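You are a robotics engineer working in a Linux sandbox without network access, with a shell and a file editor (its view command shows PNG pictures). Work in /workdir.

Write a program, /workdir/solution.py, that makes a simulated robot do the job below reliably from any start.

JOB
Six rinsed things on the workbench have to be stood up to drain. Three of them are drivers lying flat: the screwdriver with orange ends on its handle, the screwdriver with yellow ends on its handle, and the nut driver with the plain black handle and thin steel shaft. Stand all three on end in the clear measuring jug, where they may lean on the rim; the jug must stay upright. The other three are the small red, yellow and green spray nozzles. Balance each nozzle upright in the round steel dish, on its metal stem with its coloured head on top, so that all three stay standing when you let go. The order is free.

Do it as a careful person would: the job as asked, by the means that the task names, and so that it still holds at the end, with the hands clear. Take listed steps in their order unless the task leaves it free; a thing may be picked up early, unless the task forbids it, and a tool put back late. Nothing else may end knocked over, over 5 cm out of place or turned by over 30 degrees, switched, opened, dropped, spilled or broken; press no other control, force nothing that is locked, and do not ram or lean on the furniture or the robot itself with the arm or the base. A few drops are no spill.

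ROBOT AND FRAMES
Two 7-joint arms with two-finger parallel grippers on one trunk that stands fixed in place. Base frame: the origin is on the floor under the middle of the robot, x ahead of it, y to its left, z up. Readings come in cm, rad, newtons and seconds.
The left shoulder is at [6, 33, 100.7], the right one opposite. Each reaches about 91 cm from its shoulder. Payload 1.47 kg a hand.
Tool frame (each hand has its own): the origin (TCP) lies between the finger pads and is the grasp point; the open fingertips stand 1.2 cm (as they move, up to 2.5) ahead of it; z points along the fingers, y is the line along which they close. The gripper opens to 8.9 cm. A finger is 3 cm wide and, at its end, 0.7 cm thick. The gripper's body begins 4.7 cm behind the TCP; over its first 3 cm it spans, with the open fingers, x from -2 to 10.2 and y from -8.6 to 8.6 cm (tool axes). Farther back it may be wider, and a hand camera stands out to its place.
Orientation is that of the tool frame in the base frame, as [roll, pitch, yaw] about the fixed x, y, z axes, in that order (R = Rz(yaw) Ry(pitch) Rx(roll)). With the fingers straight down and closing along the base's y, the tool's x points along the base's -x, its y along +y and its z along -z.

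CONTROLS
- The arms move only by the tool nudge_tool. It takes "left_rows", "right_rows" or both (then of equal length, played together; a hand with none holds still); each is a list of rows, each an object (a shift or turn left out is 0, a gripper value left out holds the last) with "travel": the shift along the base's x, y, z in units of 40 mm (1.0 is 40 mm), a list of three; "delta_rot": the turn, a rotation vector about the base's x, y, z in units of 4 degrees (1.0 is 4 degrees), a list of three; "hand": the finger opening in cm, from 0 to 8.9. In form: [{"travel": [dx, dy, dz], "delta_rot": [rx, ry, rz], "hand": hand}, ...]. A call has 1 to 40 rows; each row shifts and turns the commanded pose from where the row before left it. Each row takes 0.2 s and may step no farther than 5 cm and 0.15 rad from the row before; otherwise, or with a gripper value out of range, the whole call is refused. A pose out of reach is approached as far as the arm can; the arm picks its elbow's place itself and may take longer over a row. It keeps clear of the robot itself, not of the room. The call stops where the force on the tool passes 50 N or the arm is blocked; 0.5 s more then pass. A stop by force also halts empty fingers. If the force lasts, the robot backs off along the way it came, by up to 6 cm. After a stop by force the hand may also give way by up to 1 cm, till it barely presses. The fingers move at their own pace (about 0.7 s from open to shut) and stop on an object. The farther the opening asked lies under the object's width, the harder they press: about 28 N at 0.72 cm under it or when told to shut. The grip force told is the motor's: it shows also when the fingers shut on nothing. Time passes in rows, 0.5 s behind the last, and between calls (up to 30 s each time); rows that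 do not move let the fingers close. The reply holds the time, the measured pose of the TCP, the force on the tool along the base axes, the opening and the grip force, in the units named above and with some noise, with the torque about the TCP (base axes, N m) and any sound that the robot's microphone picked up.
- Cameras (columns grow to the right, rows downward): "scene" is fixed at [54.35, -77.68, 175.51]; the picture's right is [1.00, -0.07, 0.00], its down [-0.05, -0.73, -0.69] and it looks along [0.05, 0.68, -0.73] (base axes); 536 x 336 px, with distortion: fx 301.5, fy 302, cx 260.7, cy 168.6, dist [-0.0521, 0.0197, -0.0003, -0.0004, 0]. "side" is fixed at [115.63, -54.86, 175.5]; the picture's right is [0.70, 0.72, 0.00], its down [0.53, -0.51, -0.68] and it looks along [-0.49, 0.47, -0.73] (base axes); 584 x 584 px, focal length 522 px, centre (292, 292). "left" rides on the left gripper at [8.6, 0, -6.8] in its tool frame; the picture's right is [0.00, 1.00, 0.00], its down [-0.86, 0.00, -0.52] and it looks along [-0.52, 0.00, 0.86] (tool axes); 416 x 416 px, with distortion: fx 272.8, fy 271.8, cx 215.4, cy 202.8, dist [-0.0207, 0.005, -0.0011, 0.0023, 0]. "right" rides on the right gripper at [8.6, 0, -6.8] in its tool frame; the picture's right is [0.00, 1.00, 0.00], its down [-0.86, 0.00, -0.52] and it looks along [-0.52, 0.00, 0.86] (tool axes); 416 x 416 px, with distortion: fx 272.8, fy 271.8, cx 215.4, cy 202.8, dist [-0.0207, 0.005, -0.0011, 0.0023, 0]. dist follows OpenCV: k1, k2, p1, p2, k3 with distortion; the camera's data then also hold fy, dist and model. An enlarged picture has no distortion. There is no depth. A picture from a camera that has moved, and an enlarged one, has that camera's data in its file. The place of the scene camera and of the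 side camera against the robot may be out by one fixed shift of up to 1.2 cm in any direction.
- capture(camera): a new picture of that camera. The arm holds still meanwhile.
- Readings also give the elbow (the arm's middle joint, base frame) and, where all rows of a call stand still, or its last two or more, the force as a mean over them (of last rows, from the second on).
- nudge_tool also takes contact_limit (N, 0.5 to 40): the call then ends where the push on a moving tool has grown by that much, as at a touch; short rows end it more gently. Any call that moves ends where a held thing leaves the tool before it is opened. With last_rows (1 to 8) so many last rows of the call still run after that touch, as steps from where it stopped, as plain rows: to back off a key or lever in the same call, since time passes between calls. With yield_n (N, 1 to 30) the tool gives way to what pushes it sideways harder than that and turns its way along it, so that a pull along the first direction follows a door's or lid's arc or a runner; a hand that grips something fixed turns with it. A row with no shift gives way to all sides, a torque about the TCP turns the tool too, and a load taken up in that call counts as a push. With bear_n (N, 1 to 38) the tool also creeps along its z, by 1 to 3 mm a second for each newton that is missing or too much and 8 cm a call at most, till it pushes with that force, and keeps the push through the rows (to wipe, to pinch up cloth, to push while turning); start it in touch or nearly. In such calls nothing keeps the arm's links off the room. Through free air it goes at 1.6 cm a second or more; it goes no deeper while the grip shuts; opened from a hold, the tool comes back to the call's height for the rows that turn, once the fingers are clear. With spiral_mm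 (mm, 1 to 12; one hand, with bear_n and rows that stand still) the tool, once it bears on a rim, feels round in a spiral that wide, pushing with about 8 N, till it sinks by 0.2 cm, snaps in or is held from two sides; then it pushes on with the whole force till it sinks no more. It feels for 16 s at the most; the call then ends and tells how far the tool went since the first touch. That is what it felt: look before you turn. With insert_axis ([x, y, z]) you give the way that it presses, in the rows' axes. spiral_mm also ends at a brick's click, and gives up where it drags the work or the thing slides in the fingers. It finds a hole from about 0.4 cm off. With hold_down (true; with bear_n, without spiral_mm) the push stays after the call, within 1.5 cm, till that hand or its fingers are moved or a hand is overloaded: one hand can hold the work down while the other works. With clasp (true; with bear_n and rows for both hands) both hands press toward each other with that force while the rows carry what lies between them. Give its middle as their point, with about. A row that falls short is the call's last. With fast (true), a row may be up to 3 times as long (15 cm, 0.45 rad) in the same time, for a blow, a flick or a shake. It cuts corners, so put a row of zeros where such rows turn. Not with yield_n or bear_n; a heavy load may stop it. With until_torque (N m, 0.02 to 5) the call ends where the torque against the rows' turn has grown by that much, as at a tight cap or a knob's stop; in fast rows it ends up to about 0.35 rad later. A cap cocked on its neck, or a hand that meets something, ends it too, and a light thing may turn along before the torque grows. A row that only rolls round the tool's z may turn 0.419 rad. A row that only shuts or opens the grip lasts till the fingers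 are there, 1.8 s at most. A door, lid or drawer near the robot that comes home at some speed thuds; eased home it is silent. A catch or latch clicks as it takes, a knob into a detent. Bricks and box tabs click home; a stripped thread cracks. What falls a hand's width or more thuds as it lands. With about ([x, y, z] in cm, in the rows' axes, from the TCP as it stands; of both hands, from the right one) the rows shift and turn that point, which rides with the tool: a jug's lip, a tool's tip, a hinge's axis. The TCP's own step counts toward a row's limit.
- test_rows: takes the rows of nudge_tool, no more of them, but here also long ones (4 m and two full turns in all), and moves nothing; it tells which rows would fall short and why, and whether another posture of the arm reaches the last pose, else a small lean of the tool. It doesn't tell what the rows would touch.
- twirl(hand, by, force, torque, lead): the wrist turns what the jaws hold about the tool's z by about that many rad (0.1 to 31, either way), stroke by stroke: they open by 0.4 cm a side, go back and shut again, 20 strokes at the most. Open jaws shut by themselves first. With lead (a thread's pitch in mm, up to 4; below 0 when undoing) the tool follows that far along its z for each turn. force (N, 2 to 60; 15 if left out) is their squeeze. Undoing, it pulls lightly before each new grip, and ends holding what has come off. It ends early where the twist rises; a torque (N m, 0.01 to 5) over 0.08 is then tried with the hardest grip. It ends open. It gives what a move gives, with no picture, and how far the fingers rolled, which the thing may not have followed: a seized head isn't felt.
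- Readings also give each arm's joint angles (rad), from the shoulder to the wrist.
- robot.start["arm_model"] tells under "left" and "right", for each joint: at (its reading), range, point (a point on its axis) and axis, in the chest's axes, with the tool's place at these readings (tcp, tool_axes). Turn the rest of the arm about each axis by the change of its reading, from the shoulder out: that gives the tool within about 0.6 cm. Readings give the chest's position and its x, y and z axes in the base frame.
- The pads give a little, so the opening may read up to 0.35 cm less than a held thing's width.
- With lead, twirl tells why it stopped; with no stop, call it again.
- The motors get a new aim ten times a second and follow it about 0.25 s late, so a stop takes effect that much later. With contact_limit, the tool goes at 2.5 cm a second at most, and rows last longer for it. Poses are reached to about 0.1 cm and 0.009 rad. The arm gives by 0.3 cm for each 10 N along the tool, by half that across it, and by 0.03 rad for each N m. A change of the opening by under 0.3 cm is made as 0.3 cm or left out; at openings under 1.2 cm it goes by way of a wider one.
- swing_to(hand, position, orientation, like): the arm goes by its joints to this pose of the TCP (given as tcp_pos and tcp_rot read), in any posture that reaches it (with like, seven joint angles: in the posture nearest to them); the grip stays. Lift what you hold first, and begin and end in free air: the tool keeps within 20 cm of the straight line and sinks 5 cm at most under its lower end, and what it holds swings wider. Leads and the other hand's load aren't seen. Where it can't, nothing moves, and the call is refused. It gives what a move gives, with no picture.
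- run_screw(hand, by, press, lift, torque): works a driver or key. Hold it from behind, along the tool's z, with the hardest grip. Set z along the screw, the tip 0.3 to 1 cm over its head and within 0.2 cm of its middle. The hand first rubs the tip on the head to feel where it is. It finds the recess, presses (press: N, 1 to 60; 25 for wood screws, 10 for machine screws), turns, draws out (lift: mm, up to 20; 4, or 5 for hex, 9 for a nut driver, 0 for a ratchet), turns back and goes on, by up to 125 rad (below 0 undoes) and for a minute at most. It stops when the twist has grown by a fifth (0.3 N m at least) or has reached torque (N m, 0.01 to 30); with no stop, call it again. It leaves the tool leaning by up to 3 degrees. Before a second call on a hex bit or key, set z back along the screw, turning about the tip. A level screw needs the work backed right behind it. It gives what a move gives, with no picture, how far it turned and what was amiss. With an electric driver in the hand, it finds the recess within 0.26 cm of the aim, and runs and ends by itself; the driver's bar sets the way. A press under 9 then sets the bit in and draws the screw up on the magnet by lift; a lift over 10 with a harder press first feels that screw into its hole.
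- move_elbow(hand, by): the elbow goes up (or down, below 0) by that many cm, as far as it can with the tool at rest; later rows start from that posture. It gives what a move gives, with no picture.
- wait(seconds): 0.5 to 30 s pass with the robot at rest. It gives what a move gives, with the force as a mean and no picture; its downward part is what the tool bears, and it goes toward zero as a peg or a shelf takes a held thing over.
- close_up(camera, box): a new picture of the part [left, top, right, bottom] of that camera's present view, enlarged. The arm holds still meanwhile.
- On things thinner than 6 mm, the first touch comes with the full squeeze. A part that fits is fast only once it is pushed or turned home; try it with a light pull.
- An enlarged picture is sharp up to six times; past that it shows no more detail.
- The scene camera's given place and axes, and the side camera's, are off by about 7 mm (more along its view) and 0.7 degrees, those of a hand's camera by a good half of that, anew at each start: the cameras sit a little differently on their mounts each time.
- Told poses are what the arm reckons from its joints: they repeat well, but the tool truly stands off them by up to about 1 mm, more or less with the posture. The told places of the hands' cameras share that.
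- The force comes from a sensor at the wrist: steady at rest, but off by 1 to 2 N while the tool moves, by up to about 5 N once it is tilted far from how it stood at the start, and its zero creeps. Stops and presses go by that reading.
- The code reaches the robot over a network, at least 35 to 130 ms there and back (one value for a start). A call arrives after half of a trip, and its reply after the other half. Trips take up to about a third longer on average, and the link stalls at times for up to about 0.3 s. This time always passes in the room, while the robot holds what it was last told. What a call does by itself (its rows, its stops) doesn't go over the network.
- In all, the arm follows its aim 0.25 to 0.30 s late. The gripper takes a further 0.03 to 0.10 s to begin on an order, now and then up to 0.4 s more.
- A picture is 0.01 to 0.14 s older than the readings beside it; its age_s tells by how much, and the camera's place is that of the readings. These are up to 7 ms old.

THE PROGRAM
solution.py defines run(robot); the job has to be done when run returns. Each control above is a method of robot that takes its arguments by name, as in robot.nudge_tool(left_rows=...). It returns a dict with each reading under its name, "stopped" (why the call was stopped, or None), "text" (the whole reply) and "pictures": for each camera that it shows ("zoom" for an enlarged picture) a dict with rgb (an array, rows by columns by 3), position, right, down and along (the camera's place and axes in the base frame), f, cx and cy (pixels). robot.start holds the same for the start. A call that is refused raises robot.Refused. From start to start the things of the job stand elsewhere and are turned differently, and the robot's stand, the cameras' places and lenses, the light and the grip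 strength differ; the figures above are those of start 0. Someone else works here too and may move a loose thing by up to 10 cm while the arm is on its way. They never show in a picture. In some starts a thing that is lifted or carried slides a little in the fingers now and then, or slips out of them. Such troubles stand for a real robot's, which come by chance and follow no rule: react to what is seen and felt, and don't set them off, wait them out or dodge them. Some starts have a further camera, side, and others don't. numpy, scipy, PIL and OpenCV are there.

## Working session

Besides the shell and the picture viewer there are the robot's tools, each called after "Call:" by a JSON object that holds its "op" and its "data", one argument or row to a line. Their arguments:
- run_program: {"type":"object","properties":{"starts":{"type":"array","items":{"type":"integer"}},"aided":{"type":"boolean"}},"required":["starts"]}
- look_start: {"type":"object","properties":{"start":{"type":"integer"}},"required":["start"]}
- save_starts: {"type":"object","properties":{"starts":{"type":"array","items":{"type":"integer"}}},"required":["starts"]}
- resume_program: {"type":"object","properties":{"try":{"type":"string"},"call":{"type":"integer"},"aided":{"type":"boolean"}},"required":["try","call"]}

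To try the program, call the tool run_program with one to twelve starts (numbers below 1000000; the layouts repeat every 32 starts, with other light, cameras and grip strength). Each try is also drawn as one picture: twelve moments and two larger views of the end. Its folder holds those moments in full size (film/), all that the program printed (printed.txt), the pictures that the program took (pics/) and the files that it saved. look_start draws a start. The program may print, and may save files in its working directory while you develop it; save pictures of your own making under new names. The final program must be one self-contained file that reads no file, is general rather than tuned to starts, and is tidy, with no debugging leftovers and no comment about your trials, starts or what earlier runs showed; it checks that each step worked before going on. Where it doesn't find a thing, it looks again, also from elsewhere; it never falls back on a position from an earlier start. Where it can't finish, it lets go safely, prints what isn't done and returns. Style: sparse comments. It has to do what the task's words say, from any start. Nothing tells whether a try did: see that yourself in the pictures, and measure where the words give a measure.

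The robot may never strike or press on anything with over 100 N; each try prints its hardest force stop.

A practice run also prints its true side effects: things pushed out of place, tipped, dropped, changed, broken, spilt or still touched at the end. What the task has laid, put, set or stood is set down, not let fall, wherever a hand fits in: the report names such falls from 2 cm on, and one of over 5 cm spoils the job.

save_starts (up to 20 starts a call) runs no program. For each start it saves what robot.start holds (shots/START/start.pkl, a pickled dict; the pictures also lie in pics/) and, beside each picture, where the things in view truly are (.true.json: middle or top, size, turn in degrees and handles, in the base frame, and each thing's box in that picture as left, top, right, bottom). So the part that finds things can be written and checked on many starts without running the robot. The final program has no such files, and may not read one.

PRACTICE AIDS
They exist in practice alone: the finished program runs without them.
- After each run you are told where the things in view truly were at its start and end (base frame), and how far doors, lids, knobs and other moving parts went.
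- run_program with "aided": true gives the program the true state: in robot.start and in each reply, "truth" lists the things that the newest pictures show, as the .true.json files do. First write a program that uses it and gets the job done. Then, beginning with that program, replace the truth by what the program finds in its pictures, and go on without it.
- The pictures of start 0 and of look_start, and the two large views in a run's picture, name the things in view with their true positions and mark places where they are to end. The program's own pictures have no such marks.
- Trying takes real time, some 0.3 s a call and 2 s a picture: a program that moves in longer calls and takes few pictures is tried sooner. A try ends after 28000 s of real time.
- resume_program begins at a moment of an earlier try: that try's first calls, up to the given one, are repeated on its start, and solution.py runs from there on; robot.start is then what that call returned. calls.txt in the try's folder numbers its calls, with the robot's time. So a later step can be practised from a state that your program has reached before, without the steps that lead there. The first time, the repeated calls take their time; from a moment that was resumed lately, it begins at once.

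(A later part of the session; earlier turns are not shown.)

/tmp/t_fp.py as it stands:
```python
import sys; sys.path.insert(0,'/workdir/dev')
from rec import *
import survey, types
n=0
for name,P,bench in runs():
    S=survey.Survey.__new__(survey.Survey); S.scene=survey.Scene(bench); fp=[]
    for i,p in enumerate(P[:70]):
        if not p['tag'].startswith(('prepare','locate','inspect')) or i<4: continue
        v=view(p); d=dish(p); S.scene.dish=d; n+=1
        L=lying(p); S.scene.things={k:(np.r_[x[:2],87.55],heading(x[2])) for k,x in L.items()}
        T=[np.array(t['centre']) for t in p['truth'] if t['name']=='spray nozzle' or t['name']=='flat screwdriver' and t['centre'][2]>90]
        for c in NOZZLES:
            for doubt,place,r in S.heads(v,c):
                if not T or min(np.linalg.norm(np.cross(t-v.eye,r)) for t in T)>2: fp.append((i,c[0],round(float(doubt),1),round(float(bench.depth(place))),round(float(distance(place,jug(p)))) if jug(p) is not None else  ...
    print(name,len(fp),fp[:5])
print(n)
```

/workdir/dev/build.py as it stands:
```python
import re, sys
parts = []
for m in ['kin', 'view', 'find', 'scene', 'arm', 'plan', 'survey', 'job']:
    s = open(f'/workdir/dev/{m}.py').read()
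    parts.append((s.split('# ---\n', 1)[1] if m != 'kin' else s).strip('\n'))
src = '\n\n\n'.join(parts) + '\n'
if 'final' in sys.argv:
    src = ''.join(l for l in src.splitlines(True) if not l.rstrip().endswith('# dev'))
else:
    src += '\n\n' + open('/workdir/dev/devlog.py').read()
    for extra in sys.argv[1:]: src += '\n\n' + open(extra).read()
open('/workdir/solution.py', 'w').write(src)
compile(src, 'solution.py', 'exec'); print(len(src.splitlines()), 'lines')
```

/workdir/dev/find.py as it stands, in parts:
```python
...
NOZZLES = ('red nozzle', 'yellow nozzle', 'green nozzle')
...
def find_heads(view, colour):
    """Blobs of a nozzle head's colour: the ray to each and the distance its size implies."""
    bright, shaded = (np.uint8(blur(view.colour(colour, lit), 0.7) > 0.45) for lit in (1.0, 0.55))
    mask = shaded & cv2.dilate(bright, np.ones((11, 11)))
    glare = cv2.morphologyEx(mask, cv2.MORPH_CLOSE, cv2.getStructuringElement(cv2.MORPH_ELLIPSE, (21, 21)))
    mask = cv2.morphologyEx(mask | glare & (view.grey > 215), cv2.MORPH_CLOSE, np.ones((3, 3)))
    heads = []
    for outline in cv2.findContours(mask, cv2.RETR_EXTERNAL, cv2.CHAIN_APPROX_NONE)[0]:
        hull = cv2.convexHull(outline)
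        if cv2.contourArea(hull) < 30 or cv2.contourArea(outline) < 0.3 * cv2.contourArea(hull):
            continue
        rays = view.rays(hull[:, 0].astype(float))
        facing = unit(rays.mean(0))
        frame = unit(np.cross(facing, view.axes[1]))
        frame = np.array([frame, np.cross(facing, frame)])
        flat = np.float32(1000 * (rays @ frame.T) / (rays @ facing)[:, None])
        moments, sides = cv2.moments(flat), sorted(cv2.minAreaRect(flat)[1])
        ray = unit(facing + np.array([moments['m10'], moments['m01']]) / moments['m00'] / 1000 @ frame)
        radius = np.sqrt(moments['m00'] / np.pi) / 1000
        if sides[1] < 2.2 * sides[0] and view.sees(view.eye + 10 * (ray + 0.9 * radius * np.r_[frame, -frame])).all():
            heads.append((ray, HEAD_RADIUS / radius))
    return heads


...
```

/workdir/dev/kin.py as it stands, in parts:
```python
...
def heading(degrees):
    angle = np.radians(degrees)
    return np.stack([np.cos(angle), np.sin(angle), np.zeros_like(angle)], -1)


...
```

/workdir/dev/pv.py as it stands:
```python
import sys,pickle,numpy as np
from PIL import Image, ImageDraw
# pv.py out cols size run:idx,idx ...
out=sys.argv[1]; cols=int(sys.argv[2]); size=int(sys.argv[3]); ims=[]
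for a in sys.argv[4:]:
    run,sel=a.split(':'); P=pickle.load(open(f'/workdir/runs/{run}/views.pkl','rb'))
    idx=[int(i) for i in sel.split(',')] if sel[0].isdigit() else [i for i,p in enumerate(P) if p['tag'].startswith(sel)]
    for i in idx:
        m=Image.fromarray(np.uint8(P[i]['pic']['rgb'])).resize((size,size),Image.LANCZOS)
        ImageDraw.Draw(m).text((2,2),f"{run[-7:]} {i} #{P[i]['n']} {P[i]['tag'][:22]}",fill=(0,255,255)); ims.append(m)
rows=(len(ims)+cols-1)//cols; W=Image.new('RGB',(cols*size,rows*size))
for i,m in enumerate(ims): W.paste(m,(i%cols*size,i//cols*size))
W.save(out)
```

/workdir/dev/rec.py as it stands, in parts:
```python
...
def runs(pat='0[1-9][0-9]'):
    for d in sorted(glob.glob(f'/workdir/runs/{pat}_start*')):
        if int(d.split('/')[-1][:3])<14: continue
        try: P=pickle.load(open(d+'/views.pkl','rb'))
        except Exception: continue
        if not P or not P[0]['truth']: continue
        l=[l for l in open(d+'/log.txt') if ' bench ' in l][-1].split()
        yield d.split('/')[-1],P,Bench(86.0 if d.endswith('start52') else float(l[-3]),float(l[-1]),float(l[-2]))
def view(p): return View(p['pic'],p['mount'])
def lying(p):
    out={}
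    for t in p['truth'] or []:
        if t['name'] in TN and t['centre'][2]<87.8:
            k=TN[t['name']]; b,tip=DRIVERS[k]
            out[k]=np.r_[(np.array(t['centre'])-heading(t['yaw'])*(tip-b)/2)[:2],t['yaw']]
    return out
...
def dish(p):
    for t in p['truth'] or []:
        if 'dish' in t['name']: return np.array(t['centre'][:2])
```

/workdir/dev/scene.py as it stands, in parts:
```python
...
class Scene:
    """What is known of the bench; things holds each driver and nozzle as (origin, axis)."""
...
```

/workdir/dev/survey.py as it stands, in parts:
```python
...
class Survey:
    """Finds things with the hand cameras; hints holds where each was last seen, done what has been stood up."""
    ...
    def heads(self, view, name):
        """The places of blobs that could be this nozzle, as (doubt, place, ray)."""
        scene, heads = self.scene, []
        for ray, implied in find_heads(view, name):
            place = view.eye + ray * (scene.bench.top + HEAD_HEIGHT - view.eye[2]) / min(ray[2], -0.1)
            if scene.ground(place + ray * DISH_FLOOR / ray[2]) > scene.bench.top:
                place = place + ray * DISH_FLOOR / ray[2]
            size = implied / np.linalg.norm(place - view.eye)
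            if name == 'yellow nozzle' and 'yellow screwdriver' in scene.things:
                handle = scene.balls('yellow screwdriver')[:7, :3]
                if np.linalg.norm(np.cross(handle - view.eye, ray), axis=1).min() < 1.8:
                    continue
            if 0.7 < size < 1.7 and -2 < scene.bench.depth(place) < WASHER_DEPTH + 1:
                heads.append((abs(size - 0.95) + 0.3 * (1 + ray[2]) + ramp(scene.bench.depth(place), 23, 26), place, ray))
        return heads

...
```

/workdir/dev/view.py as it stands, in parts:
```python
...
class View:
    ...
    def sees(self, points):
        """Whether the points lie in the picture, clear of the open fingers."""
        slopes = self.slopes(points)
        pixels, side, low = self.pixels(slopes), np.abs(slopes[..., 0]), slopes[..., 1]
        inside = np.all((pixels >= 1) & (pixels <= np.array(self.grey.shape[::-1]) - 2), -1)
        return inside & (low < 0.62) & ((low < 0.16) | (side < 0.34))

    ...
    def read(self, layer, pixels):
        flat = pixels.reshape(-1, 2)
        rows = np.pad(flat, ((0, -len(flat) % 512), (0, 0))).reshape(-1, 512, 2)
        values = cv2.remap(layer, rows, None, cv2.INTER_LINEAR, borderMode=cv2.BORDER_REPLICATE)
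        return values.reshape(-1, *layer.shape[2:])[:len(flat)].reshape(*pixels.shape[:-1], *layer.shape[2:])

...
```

View /tmp/up.png

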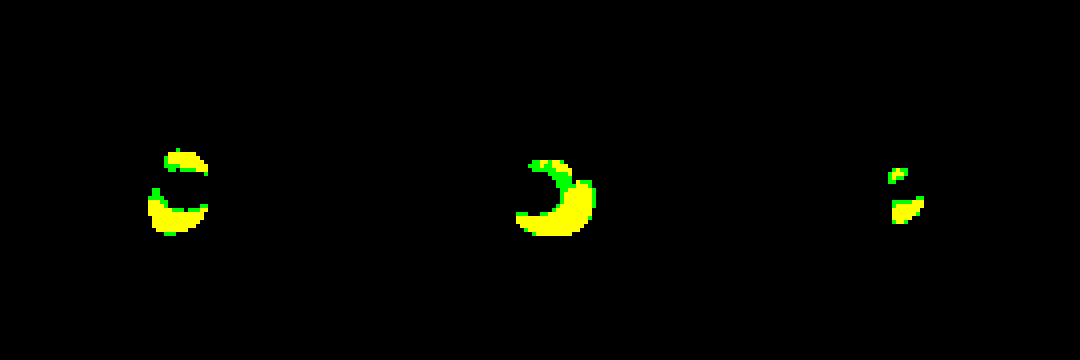

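```bash
cd /workdir/dev && cat > /tmp/t_acc.py <<'E'
import sys; sys.path.insert(0,'/workdir/dev')
from rec import *
import survey
err=[];miss=[];fp=[]
for name,P,bench in runs():
    S=survey.Survey.__new__(survey.Survey); S.scene=survey.Scene(bench)
    for i,p in enumerate(P[:90]):
        if not p['tag'].startswith(('locate','inspect')) or i<4: continue
        v=view(p); d=dish(p); S.scene.dish=d
        if v.eye[2]>121: continue
        L=lying(p); S.scene.things={k:(np.r_[x[:2],87.55],heading(x[2])) for k,x in L.items()}
        T=[t for t in p['truth'] if t['name']=='spray nozzle']
        H=[min(h,key=lambda x:x[0]) for h in (S.heads(v,c) for c in NOZZLES) if h]
        for t in T:
            c=np.array(t['centre'])
            if not v.sees(c+np.array([[2,0,0],[-2,0,0],[0,2,0],[0,-2,0]])).all(): continue
            e=min([np.linalg.norm(np.cross(c-v.eye,h[2])) for h in H],default=9)
            if e>1.3: miss.append((name,i,t['tilt']))
            elif t['tilt']<3: err.append(min(np.linalg.norm(np.cross(c+[0,0,1.0]-v.eye,h[2])) for h in H))
print(len(err),np.percentile(err,[50,90,99,100]),len(miss),miss)
E
python /tmp/t_acc.py
python - <<'E'
s=open('find.py').read()
old=s[s.index("    glare = cv2.morphologyEx(mask"):s.index("        hull = cv2.convexHull(outline)")]
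new='''    # Glare, or the nozzle's own stem, can cut a head's patch into pieces.
    masks = (cv2.morphologyEx(mask, cv2.MORPH_CLOSE, cv2.getStructuringElement(cv2.MORPH_ELLIPSE, (size, size))) for size in (3, 21))
    heads = []
    for outline in sum((cv2.findContours(mask, cv2.RETR_EXTERNAL, cv2.CHAIN_APPROX_NONE)[0] for mask in masks), ()):
'''
open('find.py','w').write(s.replace(old,new))
E
python /tmp/t_acc.py; python /tmp/t_fp.py
```

```text
534 [0.14 0.25 0.38 0.46] 38 [('016_start34', 37, 0), ('016_start34', 47, 0), ('017_start36', 54, 180), ('017_start36', 61, 180), ('017_start36', 74, 180), ('017_start36', 76, 180), ('017_start36', 83, 180), ('017_start41', 16, 73), ('017_start41', 17, 73), ('017_start41', 23, 73), ('017_start41', 24, 73), ('017_start41', 25, 73), ('017_start41', 37, 73), ('017_start41', 38, 73), ('017_start41', 39, 73), ('017_start41', 51, 73), ('017_start41', 52, 73), ('017_start41', 53, 73), ('017_start41', 60, 73), ('017_start41', 61, 73), ('017_start41', 64, 73), ('017_start41', 65, 73), ('017_start41', 66, 73), ('017_start41', 67, 73), ('017_start41', 71, 73), ('017_start41', 72, 73), ('017_start41', 74, 73), ('017_start41', 75, 73), ('017_start41', 76, 73), ('017_start41', 77, 73), ('017_start41', 80, 73), ('017_start41', 81, 73), ('017_start41', 82, 73), ('017_start41', 83, 73), ('017_start41', 86, 73), ('017_start41', 87, 73), ('017_start41', 88, 73), ('017_start41', 89, 73)]
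534 [0.14 0.25 0.38 0.46] 34 [('016_start34', 37, 0), ('016_start34', 47, 0), ('017_start36', 36, 73), ('017_start41', 16, 73), ('017_start41', 17, 73), ('017_start41', 23, 73), ('017_start41', 24, 73), ('017_start41', 25, 73), ('017_start41', 37, 73), ('017_start41', 38, 73), ('017_start41', 39, 73), ('017_start41', 51, 73), ('017_start41', 52, 73), ('017_start41', 53, 73), ('017_start41', 60, 73), ('017_start41', 61, 73), ('017_start41', 64, 73), ('017_start41', 65, 73), ('017_start41', 66, 73), ('017_start41', 67, 73), ('017_start41', 71, 73), ('017_start41', 72, 73), ('017_start41', 74, 73), ('017_start41', 75, 73), ('017_start41', 76, 73), ('017_start41', 77, 73), ('017_start41', 80, 73), ('017_start41', 81, 73), ('017_start41', 82, 73), ('017_start41', 83, 73), ('017_start41', 86, 73), ('017_start41', 87, 73), ('017_start41', 88, 73), ('017_start41', 89, 73)]
014_start52 18 [(4, 'y', 1.3, 28, 17), (5, 'y', 1.2, 28, 32), (5, 'y', 1.2, 28, 25), (5, 'y', 1.2, 29, 29), (5, 'y', 1.3, 28, 17)]
015_start66 17 [(4, 'y', 1.2, 28, 18), (5, 'y', 1.2, 28, 34), (5, 'y', 1.3, 28, 21), (5, 'y', 1.2, 28, 24), (5, 'y', 1.2, 28, 27)]
015_start70 19 [(4, 'y', 1.3, 28, 22), (5, 'y', 1.2, 29, 36), (5, 'y', 1.2, 28, 24), (5, 'y', 1.2, 29, 26), (5, 'y', 1.2, 29, 30)]
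015_start74 15 [(4, 'y', 1.3, 28, 17), (5, 'y', 1.3, 28, 32), (5, 'y', 1.3, 29, 25), (5, 'y', 1.2, 29, 29), (6, 'y', 1.3, 28, 26)]
015_start76 17 [(4, 'y', 1.2, 28, 17), (5, 'y', 1.2, 28, 36), (5, 'y', 1.3, 28, 17), (5, 'y', 1.2, 28, 28), (5, 'y', 1.2, 28, 32)]
015_start78 22 [(4, 'y', 1.2, 28, 20), (5, 'y', 1.2, 28, 36), (5, 'y', 1.2, 28, 29), (5, 'y', 1.2, 28, 32), (5, 'y', 1.3, 28, 20)]
015_start81 18 [(4, 'y', 1.3, 28, 23), (5, 'y', 1.2, 29, 38), (5, 'y', 1.2, 29, 31), (5, 'y', 1.3, 29, 26), (5, 'y', 1.3, 29, 28)]
015_start86 16 [(4, 'y', 1.3, 28, 22), (5, 'y', 1.2, 28, 35), (5, 'y', 1.2, 28, 29), (5, 'y', 1.3, 28, 22), (5, 'y', 1.2, 29, 32)]
015_start88 15 [(4, 'y', 1.2, 28, 15), (5, 'y', 1.2, 28, 33), (5, 'y', 1.2, 28, 26), (5, 'y', 1.3, 28, 16), (5, 'y', 1.2, 28, 30)]
016_start33 9 [(4, 'y', 1.2, 28, 23), (4, 'y', 1.2, 28, 21), (4, 'y', 1.2, 28, 26), (4, 'y', 1.2, 28, 29), (5, 'y', 1.2, 28, 35)]
016_start34 13 [(4, 'y', 1.2, 28, 17), (5, 'y', 1.2, 28, 34), (5, 'y', 1.2, 28, 21), (5, 'y', 1.2, 28, 27), (5, 'y', 1.2, 28, 30)]
016_start36 12 [(4, 'y', 1.2, 28, 23), (5, 'y', 1.2, 28, 37), (5, 'y', 1.2, 28, 31), (5, 'y', 1.3, 29, 23), (5, 'y', 1.2, 29, 34)]
016_start39 14 [(4, 'y', 1.2, 28, 25), (4, 'y', 1.2, 28, 22), (4, 'y', 1.2, 28, 27), (5, 'y', 1.3, 29, 23), (5, 'y', 1.2, 29, 38)]
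017_start34 12 [(4, 'y', 1.2, 28, 17), (5, 'y', 1.2, 28, 34), (5, 'y', 1.2, 28, 21), (5, 'y', 1.2, 28, 27), (5, 'y', 1.2, 28, 31)]
017_start35 5 [(4, 'y', 1.2, 28, 21), (5, 'y', 1.2, 28, 38), (5, 'y', 1.2, 28, 31), (5, 'y', 1.2, 29, 35), (6, 'y', 1.3, 28, 32)]
017_start36 22 [(4, 'y', 1.2, 28, 23), (5, 'y', 1.2, 28, 37), (5, 'y', 1.2, 28, 31), (5, 'y', 1.3, 29, 23), (5, 'y', 1.2, 29, 34)]
017_start41 58 [(4, 'y', 1.2, 28, 20), (5, 'y', 1.2, 28, 35), (5, 'y', 1.2, 28, 29), (5, 'y', 1.2, 28, 20), (5, 'y', 1.2, 28, 32)]
731
```

```bash
cd /workdir/dev && sed -i 's/if 0.7 < size < 1.7 and -2 < scene.bench.depth(place) < WASHER_DEPTH + 1:/if 0.7 < size < 1.7 and -2 < scene.bench.depth(place) < PARTS_DEPTH + 1.5:/; s/heads.append((abs(size - 0.95) + 0.3 \* (1 + ray\[2\]) + ramp(scene.bench.depth(place), 23, 26), place, ray))/heads.append((abs(size - 0.95) + 0.3 * (1 + ray[2]) + ramp(scene.bench.depth(place), 23, 26), place, ray))/' survey.py && python /tmp/t_fp.py; python pv.py /tmp/a.png 3 416 017_start36:36 016_start34:37,47
```

```text
014_start52 0 []
015_start66 0 []
015_start70 0 []
015_start74 0 []
015_start76 0 []
015_start78 0 []
015_start81 4 [(53, 'y', 0.5, 2, 18), (53, 'y', 0.5, 2, 18), (58, 'y', 0.1, 4, 23), (58, 'y', 0.1, 4, 23)]
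015_start86 0 []
015_start88 0 []
016_start33 0 []
016_start34 0 []
016_start36 0 []
016_start39 0 []
017_start34 1 [(52, 'y', 0.4, 13, 16)]
017_start35 0 []
017_start36 0 []
017_start41 0 []
731
```

View /tmp/a.png

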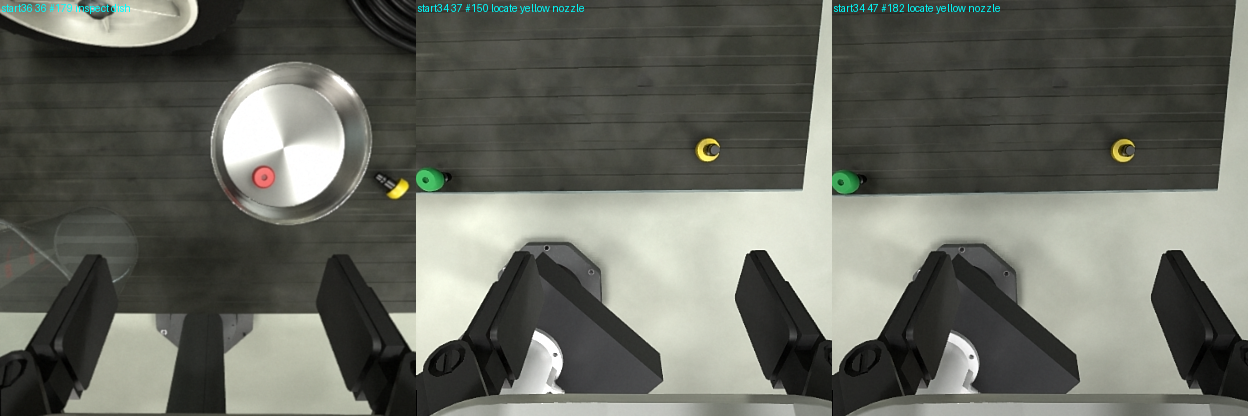

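```bash
cd /workdir && python dev/build.py
```

```text
1655 lines
```

Call:
{"op": "run_program", "data": {
  "starts": [35,96,97,100,101,103,104,105],
  "aided": true
}}

```text
start 35: the program ran to its end; ended at 777 s after 365 calls; force stops 0; side effects: none; picture: runs/018_start35/film.png
truly, at the start (base frame, cm): cross screwdriver middle [70.0, 24.0, 87.5], turned 0.0 degrees; measuring jug middle [75.3, 3.9, 93.2], turned 23.0 degrees; flat screwdriver middle [70.0, 30.0, 87.5], turned 0.0 degrees; nut driver middle [70.0, 45.2, 87.5], turned -70.0 degrees; spray nozzle middle [81.9, -13.4, 87.5], turned -67.0 degrees; steel parts dish middle [65.5, -29.6, 88.1], turned 5.0 degrees; spray nozzle middle [65.2, -45.0, 87.5], turned -25.0 degrees; spray nozzle middle [59.3, -55.3, 87.5], turned 79.0 degrees
truly, at the end (base frame, cm): cross screwdriver middle [73.3, 6.6, 96.4], turned -103.0 degrees; measuring jug middle [75.3, 3.9, 93.2], turned 23.0 degrees; flat screwdriver middle [71.1, 1.6, 96.9], turned 25.0 degrees; nut driver middle [77.1, 1.5, 97.8], turned 144.0 degrees; spray nozzle middle [68.3, -28.7, 88.9], turned -106.0 degrees; steel parts dish middle [65.5, -29.6, 88.1], turned 5.0 degrees; spray nozzle middle [63.5, -26.4, 88.9], turned 124.0 degrees; spray nozzle middle [63.8, -31.5, 88.9], turned 150.0 degrees
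truly, parts that move: on button slides from 0 (shut) to 4 (open) mm: -0 at the start, -0 to -0 on the way, -0 at the end; off button slides from 0 (shut) to 4 (open) mm: -0 at the start, -0 to -0 on the way, -0 at the end; wheel turns from 0 (shut) to 360 (open) degrees: -0 at the start, -0 to -0 on the way, -0 at the end; coupler sleeve slides from 0 (shut) to 5 (open) mm: -0 at the start, -0 to -0 on the way, -0 at the end; warning tag turns from 0 (shut) to 80 (open) degrees: -0 at the start, -0 to -0 on the way, -0 at the end; pressure knob turns from 0 (shut) to 330 (open) degrees: 0 at the start, 0 to 0 on the way, 0 at the end; torque setting grip turns from 0 (shut) to 300 (open) degrees: 0 at the start, 0 to 0 on the way, 0 at the end; motor fan turns from 0 (shut) to 360 (open) degrees: 0 at the start, 0 to 0 on the way, 0 at the end
yellow screwdriver: it slipped out of the fingers
yellow nozzle: the grip missed
All six things stand.

start 96: the program ran to its end; ended at 572 s after 278 calls; force stops 0; side effects: none; picture: runs/018_start96/film.png
truly, at the start (base frame, cm): cross screwdriver middle [75.0, 29.0, 87.5], turned 0.0 degrees; measuring jug middle [75.7, 13.7, 93.2], turned 65.0 degrees; flat screwdriver middle [75.0, 35.0, 87.5], turned 0.0 degrees; nut driver middle [65.9, 51.9, 87.5], turned 75.0 degrees; spray nozzle middle [72.4, -36.3, 87.5], turned -29.0 degrees; steel parts dish middle [74.6, -11.0, 88.1], turned 113.0 degrees; spray nozzle middle [80.3, -46.2, 87.5], turned 46.0 degrees; spray nozzle middle [79.4, -36.9, 87.5], turned 22.0 degrees
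truly, at the end (base frame, cm): cross screwdriver middle [73.8, 15.6, 96.3], turned -86.0 degrees; measuring jug middle [75.7, 13.7, 93.2], turned 65.0 degrees; flat screwdriver middle [72.2, 10.1, 96.9], turned 49.0 degrees; nut driver middle [78.4, 11.1, 97.8], turned 157.0 degrees; spray nozzle middle [75.3, -8.4, 88.9], turned 51.0 degrees; steel parts dish middle [74.6, -11.0, 88.1], turned 113.0 degrees; spray nozzle middle [76.4, -12.9, 88.9], turned 13.0 degrees; spray nozzle middle [71.7, -11.3, 88.9], turned 43.0 degrees
truly, parts that move: on button slides from 0 (shut) to 4 (open) mm: -0 at the start, -0 to -0 on the way, -0 at the end; off button slides from 0 (shut) to 4 (open) mm: -0 at the start, -0 to -0 on the way, -0 at the end; wheel turns from 0 (shut) to 360 (open) degrees: -0 at the start, -0 to -0 on the way, -0 at the end; warning tag turns from 0 (shut) to 80 (open) degrees: -0 at the start, -0 to -0 on the way, -0 at the end; coupler sleeve slides from 0 (shut) to 5 (open) mm: -0 at the start, -0 to -0 on the way, -0 at the end; pressure knob turns from 0 (shut) to 330 (open) degrees: 0 at the start, 0 to 0 on the way, 0 at the end; torque setting grip turns from 0 (shut) to 300 (open) degrees: 0 at the start, 0 to 0 on the way, 0 at the end; motor fan turns from 0 (shut) to 360 (open) degrees: 0 at the start, 0 to 0 on the way, 0 at the end
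All six things stand.

start 97: the program ran to its end; ended at 601 s after 286 calls; force stops 0; side effects: none; picture: runs/018_start97/film.png
truly, at the start (base frame, cm): cross screwdriver middle [65.0, 19.0, 87.5], turned 0.0 degrees; measuring jug middle [63.1, 4.1, 93.2], turned -48.0 degrees; flat screwdriver middle [63.0, 35.5, 87.5], turned -83.0 degrees; nut driver middle [73.1, 39.6, 87.5], turned -86.0 degrees; spray nozzle middle [56.2, -28.8, 87.5], turned -164.0 degrees; steel parts dish middle [59.5, -17.2, 88.1], turned 15.0 degrees; spray nozzle middle [75.4, -47.1, 87.5], turned 67.0 degrees; spray nozzle middle [64.3, -42.2, 87.5], turned -32.0 degrees
truly, at the end (base frame, cm): cross screwdriver middle [64.7, 3.9, 96.5], turned 148.0 degrees; measuring jug middle [63.1, 4.1, 93.2], turned -48.0 degrees; flat screwdriver middle [61.2, 8.9, 96.8], turned -91.0 degrees; nut driver middle [58.4, 3.3, 97.7], turned 38.0 degrees; spray nozzle middle [61.6, -19.1, 88.9], turned 148.0 degrees; steel parts dish middle [59.5, -17.2, 88.1], turned 15.0 degrees; spray nozzle middle [60.3, -14.4, 88.9], turned 155.0 degrees; spray nozzle middle [56.8, -17.3, 88.9], turned -6.0 degrees; coupler sleeve middle [86.8, 26.8, 120.9], slid to -0.0 (shut 0.0, open 0.5)
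truly, parts that move: coupler sleeve slides from 0 (shut) to 5 (open) mm: -0 at the start, -0 to -0 on the way, -0 at the end; on button slides from 0 (shut) to 4 (open) mm: -0 at the start, -0 to -0 on the way, -0 at the end; off button slides from 0 (shut) to 4 (open) mm: -0 at the start, -0 to -0 on the way, -0 at the end; wheel turns from 0 (shut) to 360 (open) degrees: -0 at the start, -0 to -0 on the way, -0 at the end; warning tag turns from 0 (shut) to 80 (open) degrees: -0 at the start, -0 to -0 on the way, -0 at the end; torque setting grip turns from 0 (shut) to 300 (open) degrees: 0 at the start, 0 to 0 on the way, 0 at the end; pliers handle turns from 0 (shut) to 24 (open) degrees: 16 at the start, 16 to 16 on the way, 16 at the end; pressure knob turns from 0 (shut) to 330 (open) degrees: 0 at the start, 0 to 0 on the way, 0 at the end
All six things stand.

start 100: the program ran to its end; ended at 599 s after 284 calls; force stops 0; side effects: none; picture: runs/018_start100/film.png
truly, at the start (base frame, cm): cross screwdriver middle [65.0, 24.0, 87.5], turned 0.0 degrees; measuring jug middle [60.1, 8.0, 93.2], turned 174.0 degrees; flat screwdriver middle [65.0, 30.0, 87.5], turned 0.0 degrees; nut driver middle [67.0, 45.7, 87.5], turned -121.0 degrees; spray nozzle middle [62.8, -40.3, 87.5], turned -3.0 degrees; steel parts dish middle [72.9, -13.3, 88.1], turned -172.0 degrees; spray nozzle middle [69.9, -24.5, 87.5], turned 169.0 degrees; spray nozzle middle [73.5, -42.4, 87.5], turned 168.0 degrees
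truly, at the end (base frame, cm): cross screwdriver middle [61.1, 11.2, 96.4], turned -103.0 degrees; measuring jug middle [60.1, 8.0, 93.2], turned 174.0 degrees; flat screwdriver middle [64.5, 6.6, 96.9], turned 150.0 degrees; nut driver middle [58.2, 6.1, 97.7], turned 42.0 degrees; spray nozzle middle [74.9, -15.4, 88.9], turned -40.0 degrees; steel parts dish middle [72.9, -13.3, 88.1], turned -172.0 degrees; spray nozzle middle [73.5, -10.5, 88.9], turned -162.0 degrees; spray nozzle middle [70.0, -14.0, 88.9], turned -168.0 degrees; coupler sleeve middle [86.8, 31.8, 120.9], slid to -0.0 (shut 0.0, open 0.5)
truly, parts that move: coupler sleeve slides from 0 (shut) to 5 (open) mm: -0 at the start, -0 to -0 on the way, -0 at the end; on button slides from 0 (shut) to 4 (open) mm: -0 at the start, -0 to -0 on the way, -0 at the end; off button slides from 0 (shut) to 4 (open) mm: -0 at the start, -0 to -0 on the way, -0 at the end; wheel turns from 0 (shut) to 360 (open) degrees: -0 at the start, -0 to -0 on the way, -0 at the end; warning tag turns from 0 (shut) to 80 (open) degrees: -0 at the start, -0 to -0 on the way, -0 at the end; pressure knob turns from 0 (shut) to 330 (open) degrees: 0 at the start, 0 to 0 on the way, 0 at the end; torque setting grip turns from 0 (shut) to 300 (open) degrees: 0 at the start, 0 to 0 on the way, 0 at the end; ratchet wrench drive turns from 0 (shut) to 360 (open) degrees: -0 at the start, -0 to -0 on the way, -0 at the end
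All six things stand.

start 101: the program ran to its end; ended at 612 s after 286 calls; force stops 0; side effects: none; picture: runs/018_start101/film.png
truly, at the start (base frame, cm): cross screwdriver middle [70.0, 24.0, 87.5], turned 0.0 degrees; measuring jug middle [70.3, 10.7, 93.2], turned 148.0 degrees; flat screwdriver middle [70.0, 30.0, 87.5], turned 0.0 degrees; nut driver middle [66.2, 44.7, 87.5], turned -88.0 degrees; spray nozzle middle [75.9, -40.8, 87.5], turned 168.0 degrees; steel parts dish middle [69.8, -15.3, 88.1], turned -100.0 degrees; spray nozzle middle [81.4, -45.4, 87.5], turned 123.0 degrees; spray nozzle middle [63.5, -32.3, 87.5], turned 7.0 degrees
truly, at the end (base frame, cm): cross screwdriver middle [70.4, 13.6, 96.5], turned -93.0 degrees; measuring jug middle [70.1, 10.8, 93.2], turned 146.0 degrees; flat screwdriver middle [68.4, 7.7, 96.8], turned 46.0 degrees; nut driver middle [74.8, 8.4, 97.7], turned 152.0 degrees; spray nozzle middle [71.9, -17.3, 88.9], turned 129.0 degrees; steel parts dish middle [69.8, -15.3, 88.1], turned -100.0 degrees; spray nozzle middle [70.4, -12.6, 88.9], turned -173.0 degrees; spray nozzle middle [67.0, -16.1, 88.9], turned 22.0 degrees
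truly, parts that move: on button slides from 0 (shut) to 4 (open) mm: -0 at the start, -0 to -0 on the way, -0 at the end; wheel turns from 0 (shut) to 360 (open) degrees: -0 at the start, -0 to -0 on the way, -0 at the end; coupler sleeve slides from 0 (shut) to 5 (open) mm: -0 at the start, -0 to -0 on the way, -0 at the end; warning tag turns from 0 (shut) to 80 (open) degrees: -0 at the start, -0 to -0 on the way, -0 at the end; pressure knob turns from 0 (shut) to 330 (open) degrees: 0 at the start, 0 to 0 on the way, 0 at the end; torque setting grip turns from 0 (shut) to 300 (open) degrees: 0 at the start, 0 to 0 on the way, 0 at the end; pliers handle turns from 0 (shut) to 24 (open) degrees: 16 at the start, 16 to 16 on the way, 16 at the end; off button slides from 0 (shut) to 4 (open) mm: -0 at the start, -0 to -0 on the way, -0 at the end
All six things stand.

start 103: the program ran to its end; ended at 617 s after 284 calls; force stops 0; side effects: none; picture: runs/018_start103/film.png
truly, at the start (base frame, cm): cross screwdriver middle [70.0, 19.0, 87.5], turned 0.0 degrees; measuring jug middle [66.5, 1.8, 93.2], turned -155.0 degrees; flat screwdriver middle [70.0, 25.0, 87.5], turned 0.0 degrees; nut driver middle [66.2, 40.3, 87.5], turned 66.0 degrees; spray nozzle middle [72.6, -28.1, 87.5], turned -113.0 degrees; steel parts dish middle [70.0, -17.0, 88.1], turned -90.0 degrees; spray nozzle middle [70.8, -56.6, 87.5], turned -150.0 degrees; spray nozzle middle [61.9, -29.9, 87.5], turned -35.0 degrees
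truly, at the end (base frame, cm): cross screwdriver middle [70.4, 1.4, 96.5], turned 148.0 degrees; measuring jug middle [66.5, 1.8, 93.2], turned -155.0 degrees; flat screwdriver middle [63.9, 0.4, 97.1], turned 94.0 degrees; nut driver middle [67.0, 6.4, 97.7], turned -92.0 degrees; spray nozzle middle [70.5, -14.5, 88.9], turned 37.0 degrees; steel parts dish middle [70.0, -17.0, 88.1], turned -90.0 degrees; spray nozzle middle [72.1, -18.6, 88.9], turned -162.0 degrees; spray nozzle middle [67.2, -17.7, 88.9], turned -12.0 degrees
truly, parts that move: on button slides from 0 (shut) to 4 (open) mm: -0 at the start, -0 to -0 on the way, -0 at the end; off button slides from 0 (shut) to 4 (open) mm: -0 at the start, -0 to -0 on the way, -0 at the end; wheel turns from 0 (shut) to 360 (open) degrees: -0 at the start, -0 to -0 on the way, -0 at the end; coupler sleeve slides from 0 (shut) to 5 (open) mm: -0 at the start, -0 to -0 on the way, -0 at the end; pressure knob turns from 0 (shut) to 330 (open) degrees: 0 at the start, 0 to 0 on the way, 0 at the end; torque setting grip turns from 0 (shut) to 300 (open) degrees: 0 at the start, 0 to 0 on the way, 0 at the end; pliers handle turns from 0 (shut) to 24 (open) degrees: 16 at the start, 16 to 16 on the way, 16 at the end; warning tag turns from 0 (shut) to 80 (open) degrees: -0 at the start, -0 to -0 on the way, -0 at the end
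All six things stand.

start 104: the program ran to its end; ended at 694 s after 323 calls; force stops 0; side effects: none; picture: runs/018_start104/film.png
truly, at the start (base frame, cm): cross screwdriver middle [61.2, 28.9, 87.5], turned 5.0 degrees; measuring jug middle [63.4, 9.2, 93.2], turned -49.0 degrees; flat screwdriver middle [62.9, 44.3, 87.5], turned 13.0 degrees; nut driver middle [65.0, 36.0, 87.5], turned 0.0 degrees; spray nozzle middle [76.4, -17.6, 87.5], turned 116.0 degrees; steel parts dish middle [64.2, -13.8, 88.1], turned -180.0 degrees; spray nozzle middle [56.7, -36.6, 87.5], turned 74.0 degrees; spray nozzle middle [69.1, -41.2, 87.5], turned 54.0 degrees
truly, at the end (base frame, cm): cross screwdriver middle [65.2, 9.3, 96.5], turned 150.0 degrees; measuring jug middle [63.4, 9.2, 93.2], turned -49.0 degrees; flat screwdriver middle [62.1, 14.1, 96.9], turned -87.0 degrees; nut driver middle [59.1, 8.1, 97.6], turned 45.0 degrees; spray nozzle middle [63.8, -16.5, 88.9], turned -118.0 degrees; steel parts dish middle [64.2, -13.8, 88.1], turned -180.0 degrees; spray nozzle middle [62.3, -11.9, 88.9], turned 36.0 degrees; spray nozzle middle [66.9, -12.8, 88.9], turned 80.0 degrees; coupler sleeve middle [86.8, 31.8, 120.9], slid to -0.0 (shut 0.0, open 0.5)
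truly, parts that move: coupler sleeve slides from 0 (shut) to 5 (open) mm: -0 at the start, -0 to -0 on the way, -0 at the end; on button slides from 0 (shut) to 4 (open) mm: -0 at the start, -0 to -0 on the way, -0 at the end; off button slides from 0 (shut) to 4 (open) mm: -0 at the start, -0 to -0 on the way, -0 at the end; wheel turns from 0 (shut) to 360 (open) degrees: -0 at the start, -0 to -0 on the way, -0 at the end; warning tag turns from 0 (shut) to 80 (open) degrees: -0 at the start, -0 to -0 on the way, -0 at the end; pressure knob turns from 0 (shut) to 330 (open) degrees: 0 at the start, 0 to 0 on the way, 0 at the end; torque setting grip turns from 0 (shut) to 300 (open) degrees: 0 at the start, 0 to 0 on the way, 0 at the end; motor fan turns from 0 (shut) to 360 (open) degrees: 0 at the start, 0 to 0 on the way, 0 at the end
yellow screwdriver: the yellow screwdriver was not where it had been
yellow screwdriver: the grip missed
All six things stand.

start 105: the program ran to its end; ended at 938 s after 499 calls; force stops 0; side effects: nozzle green tipped; nozzle green on the floor; picture: runs/018_start105/film.png
truly, at the start (base frame, cm): cross screwdriver middle [65.0, 24.0, 87.5], turned 0.0 degrees; measuring jug middle [65.5, 9.5, 93.2], turned 94.0 degrees; flat screwdriver middle [65.0, 30.0, 87.5], turned 0.0 degrees; nut driver middle [60.8, 43.7, 87.5], turned 37.0 degrees; spray nozzle middle [55.1, -9.9, 87.5], turned 86.0 degrees; steel parts dish middle [65.5, -22.9, 88.1], turned -85.0 degrees; spray nozzle middle [59.2, -45.3, 87.5], turned 147.0 degrees; spray nozzle middle [56.1, -39.6, 87.5], turned 117.0 degrees
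truly, at the end (base frame, cm): cross screwdriver middle [62.5, 6.0, 96.4], turned 44.0 degrees; measuring jug middle [65.5, 9.5, 93.2], turned 94.0 degrees; flat screwdriver middle [68.4, 6.8, 97.0], turned 150.0 degrees; nut driver middle [64.9, 11.9, 97.7], turned -86.0 degrees; spray nozzle middle [63.2, -20.1, 88.9], turned -139.0 degrees; steel parts dish middle [65.5, -22.9, 88.1], turned -85.0 degrees; spray nozzle middle [65.2, -26.5, 88.9], turned -81.0 degrees; spray nozzle middle [82.3, -105.6, 0.9], turned -100.0 degrees; coupler sleeve middle [86.8, 31.8, 120.9], slid to -0.0 (shut 0.0, open 0.5)
truly, parts that move: coupler sleeve slides from 0 (shut) to 5 (open) mm: -0 at the start, -0 to -0 on the way, -0 at the end; on button slides from 0 (shut) to 4 (open) mm: -0 at the start, -0 to -0 on the way, -0 at the end; off button slides from 0 (shut) to 4 (open) mm: -0 at the start, -0 to -0 on the way, -0 at the end; wheel turns from 0 (shut) to 360 (open) degrees: -0 at the start, -0 to -0 on the way, -0 at the end; warning tag turns from 0 (shut) to 80 (open) degrees: -0 at the start, -0 to -0 on the way, -0 at the end; motor fan turns from 0 (shut) to 360 (open) degrees: 0 at the start, 0 to 0 on the way, 0 at the end; pressure knob turns from 0 (shut) to 330 (open) degrees: 0 at the start, 0 to 0 on the way, 0 at the end; torque setting grip turns from 0 (shut) to 300 (open) degrees: 0 at the start, 0 to 0 on the way, 0 at the end
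red nozzle: the grip missed
yellow nozzle: it slipped out of the fingers
green nozzle: it slipped out of the fingers
yellow nozzle: the yellow nozzle was not where it had been
green nozzle: the green nozzle was not found
green nozzle: the green nozzle was not found
Not done: green nozzle
```

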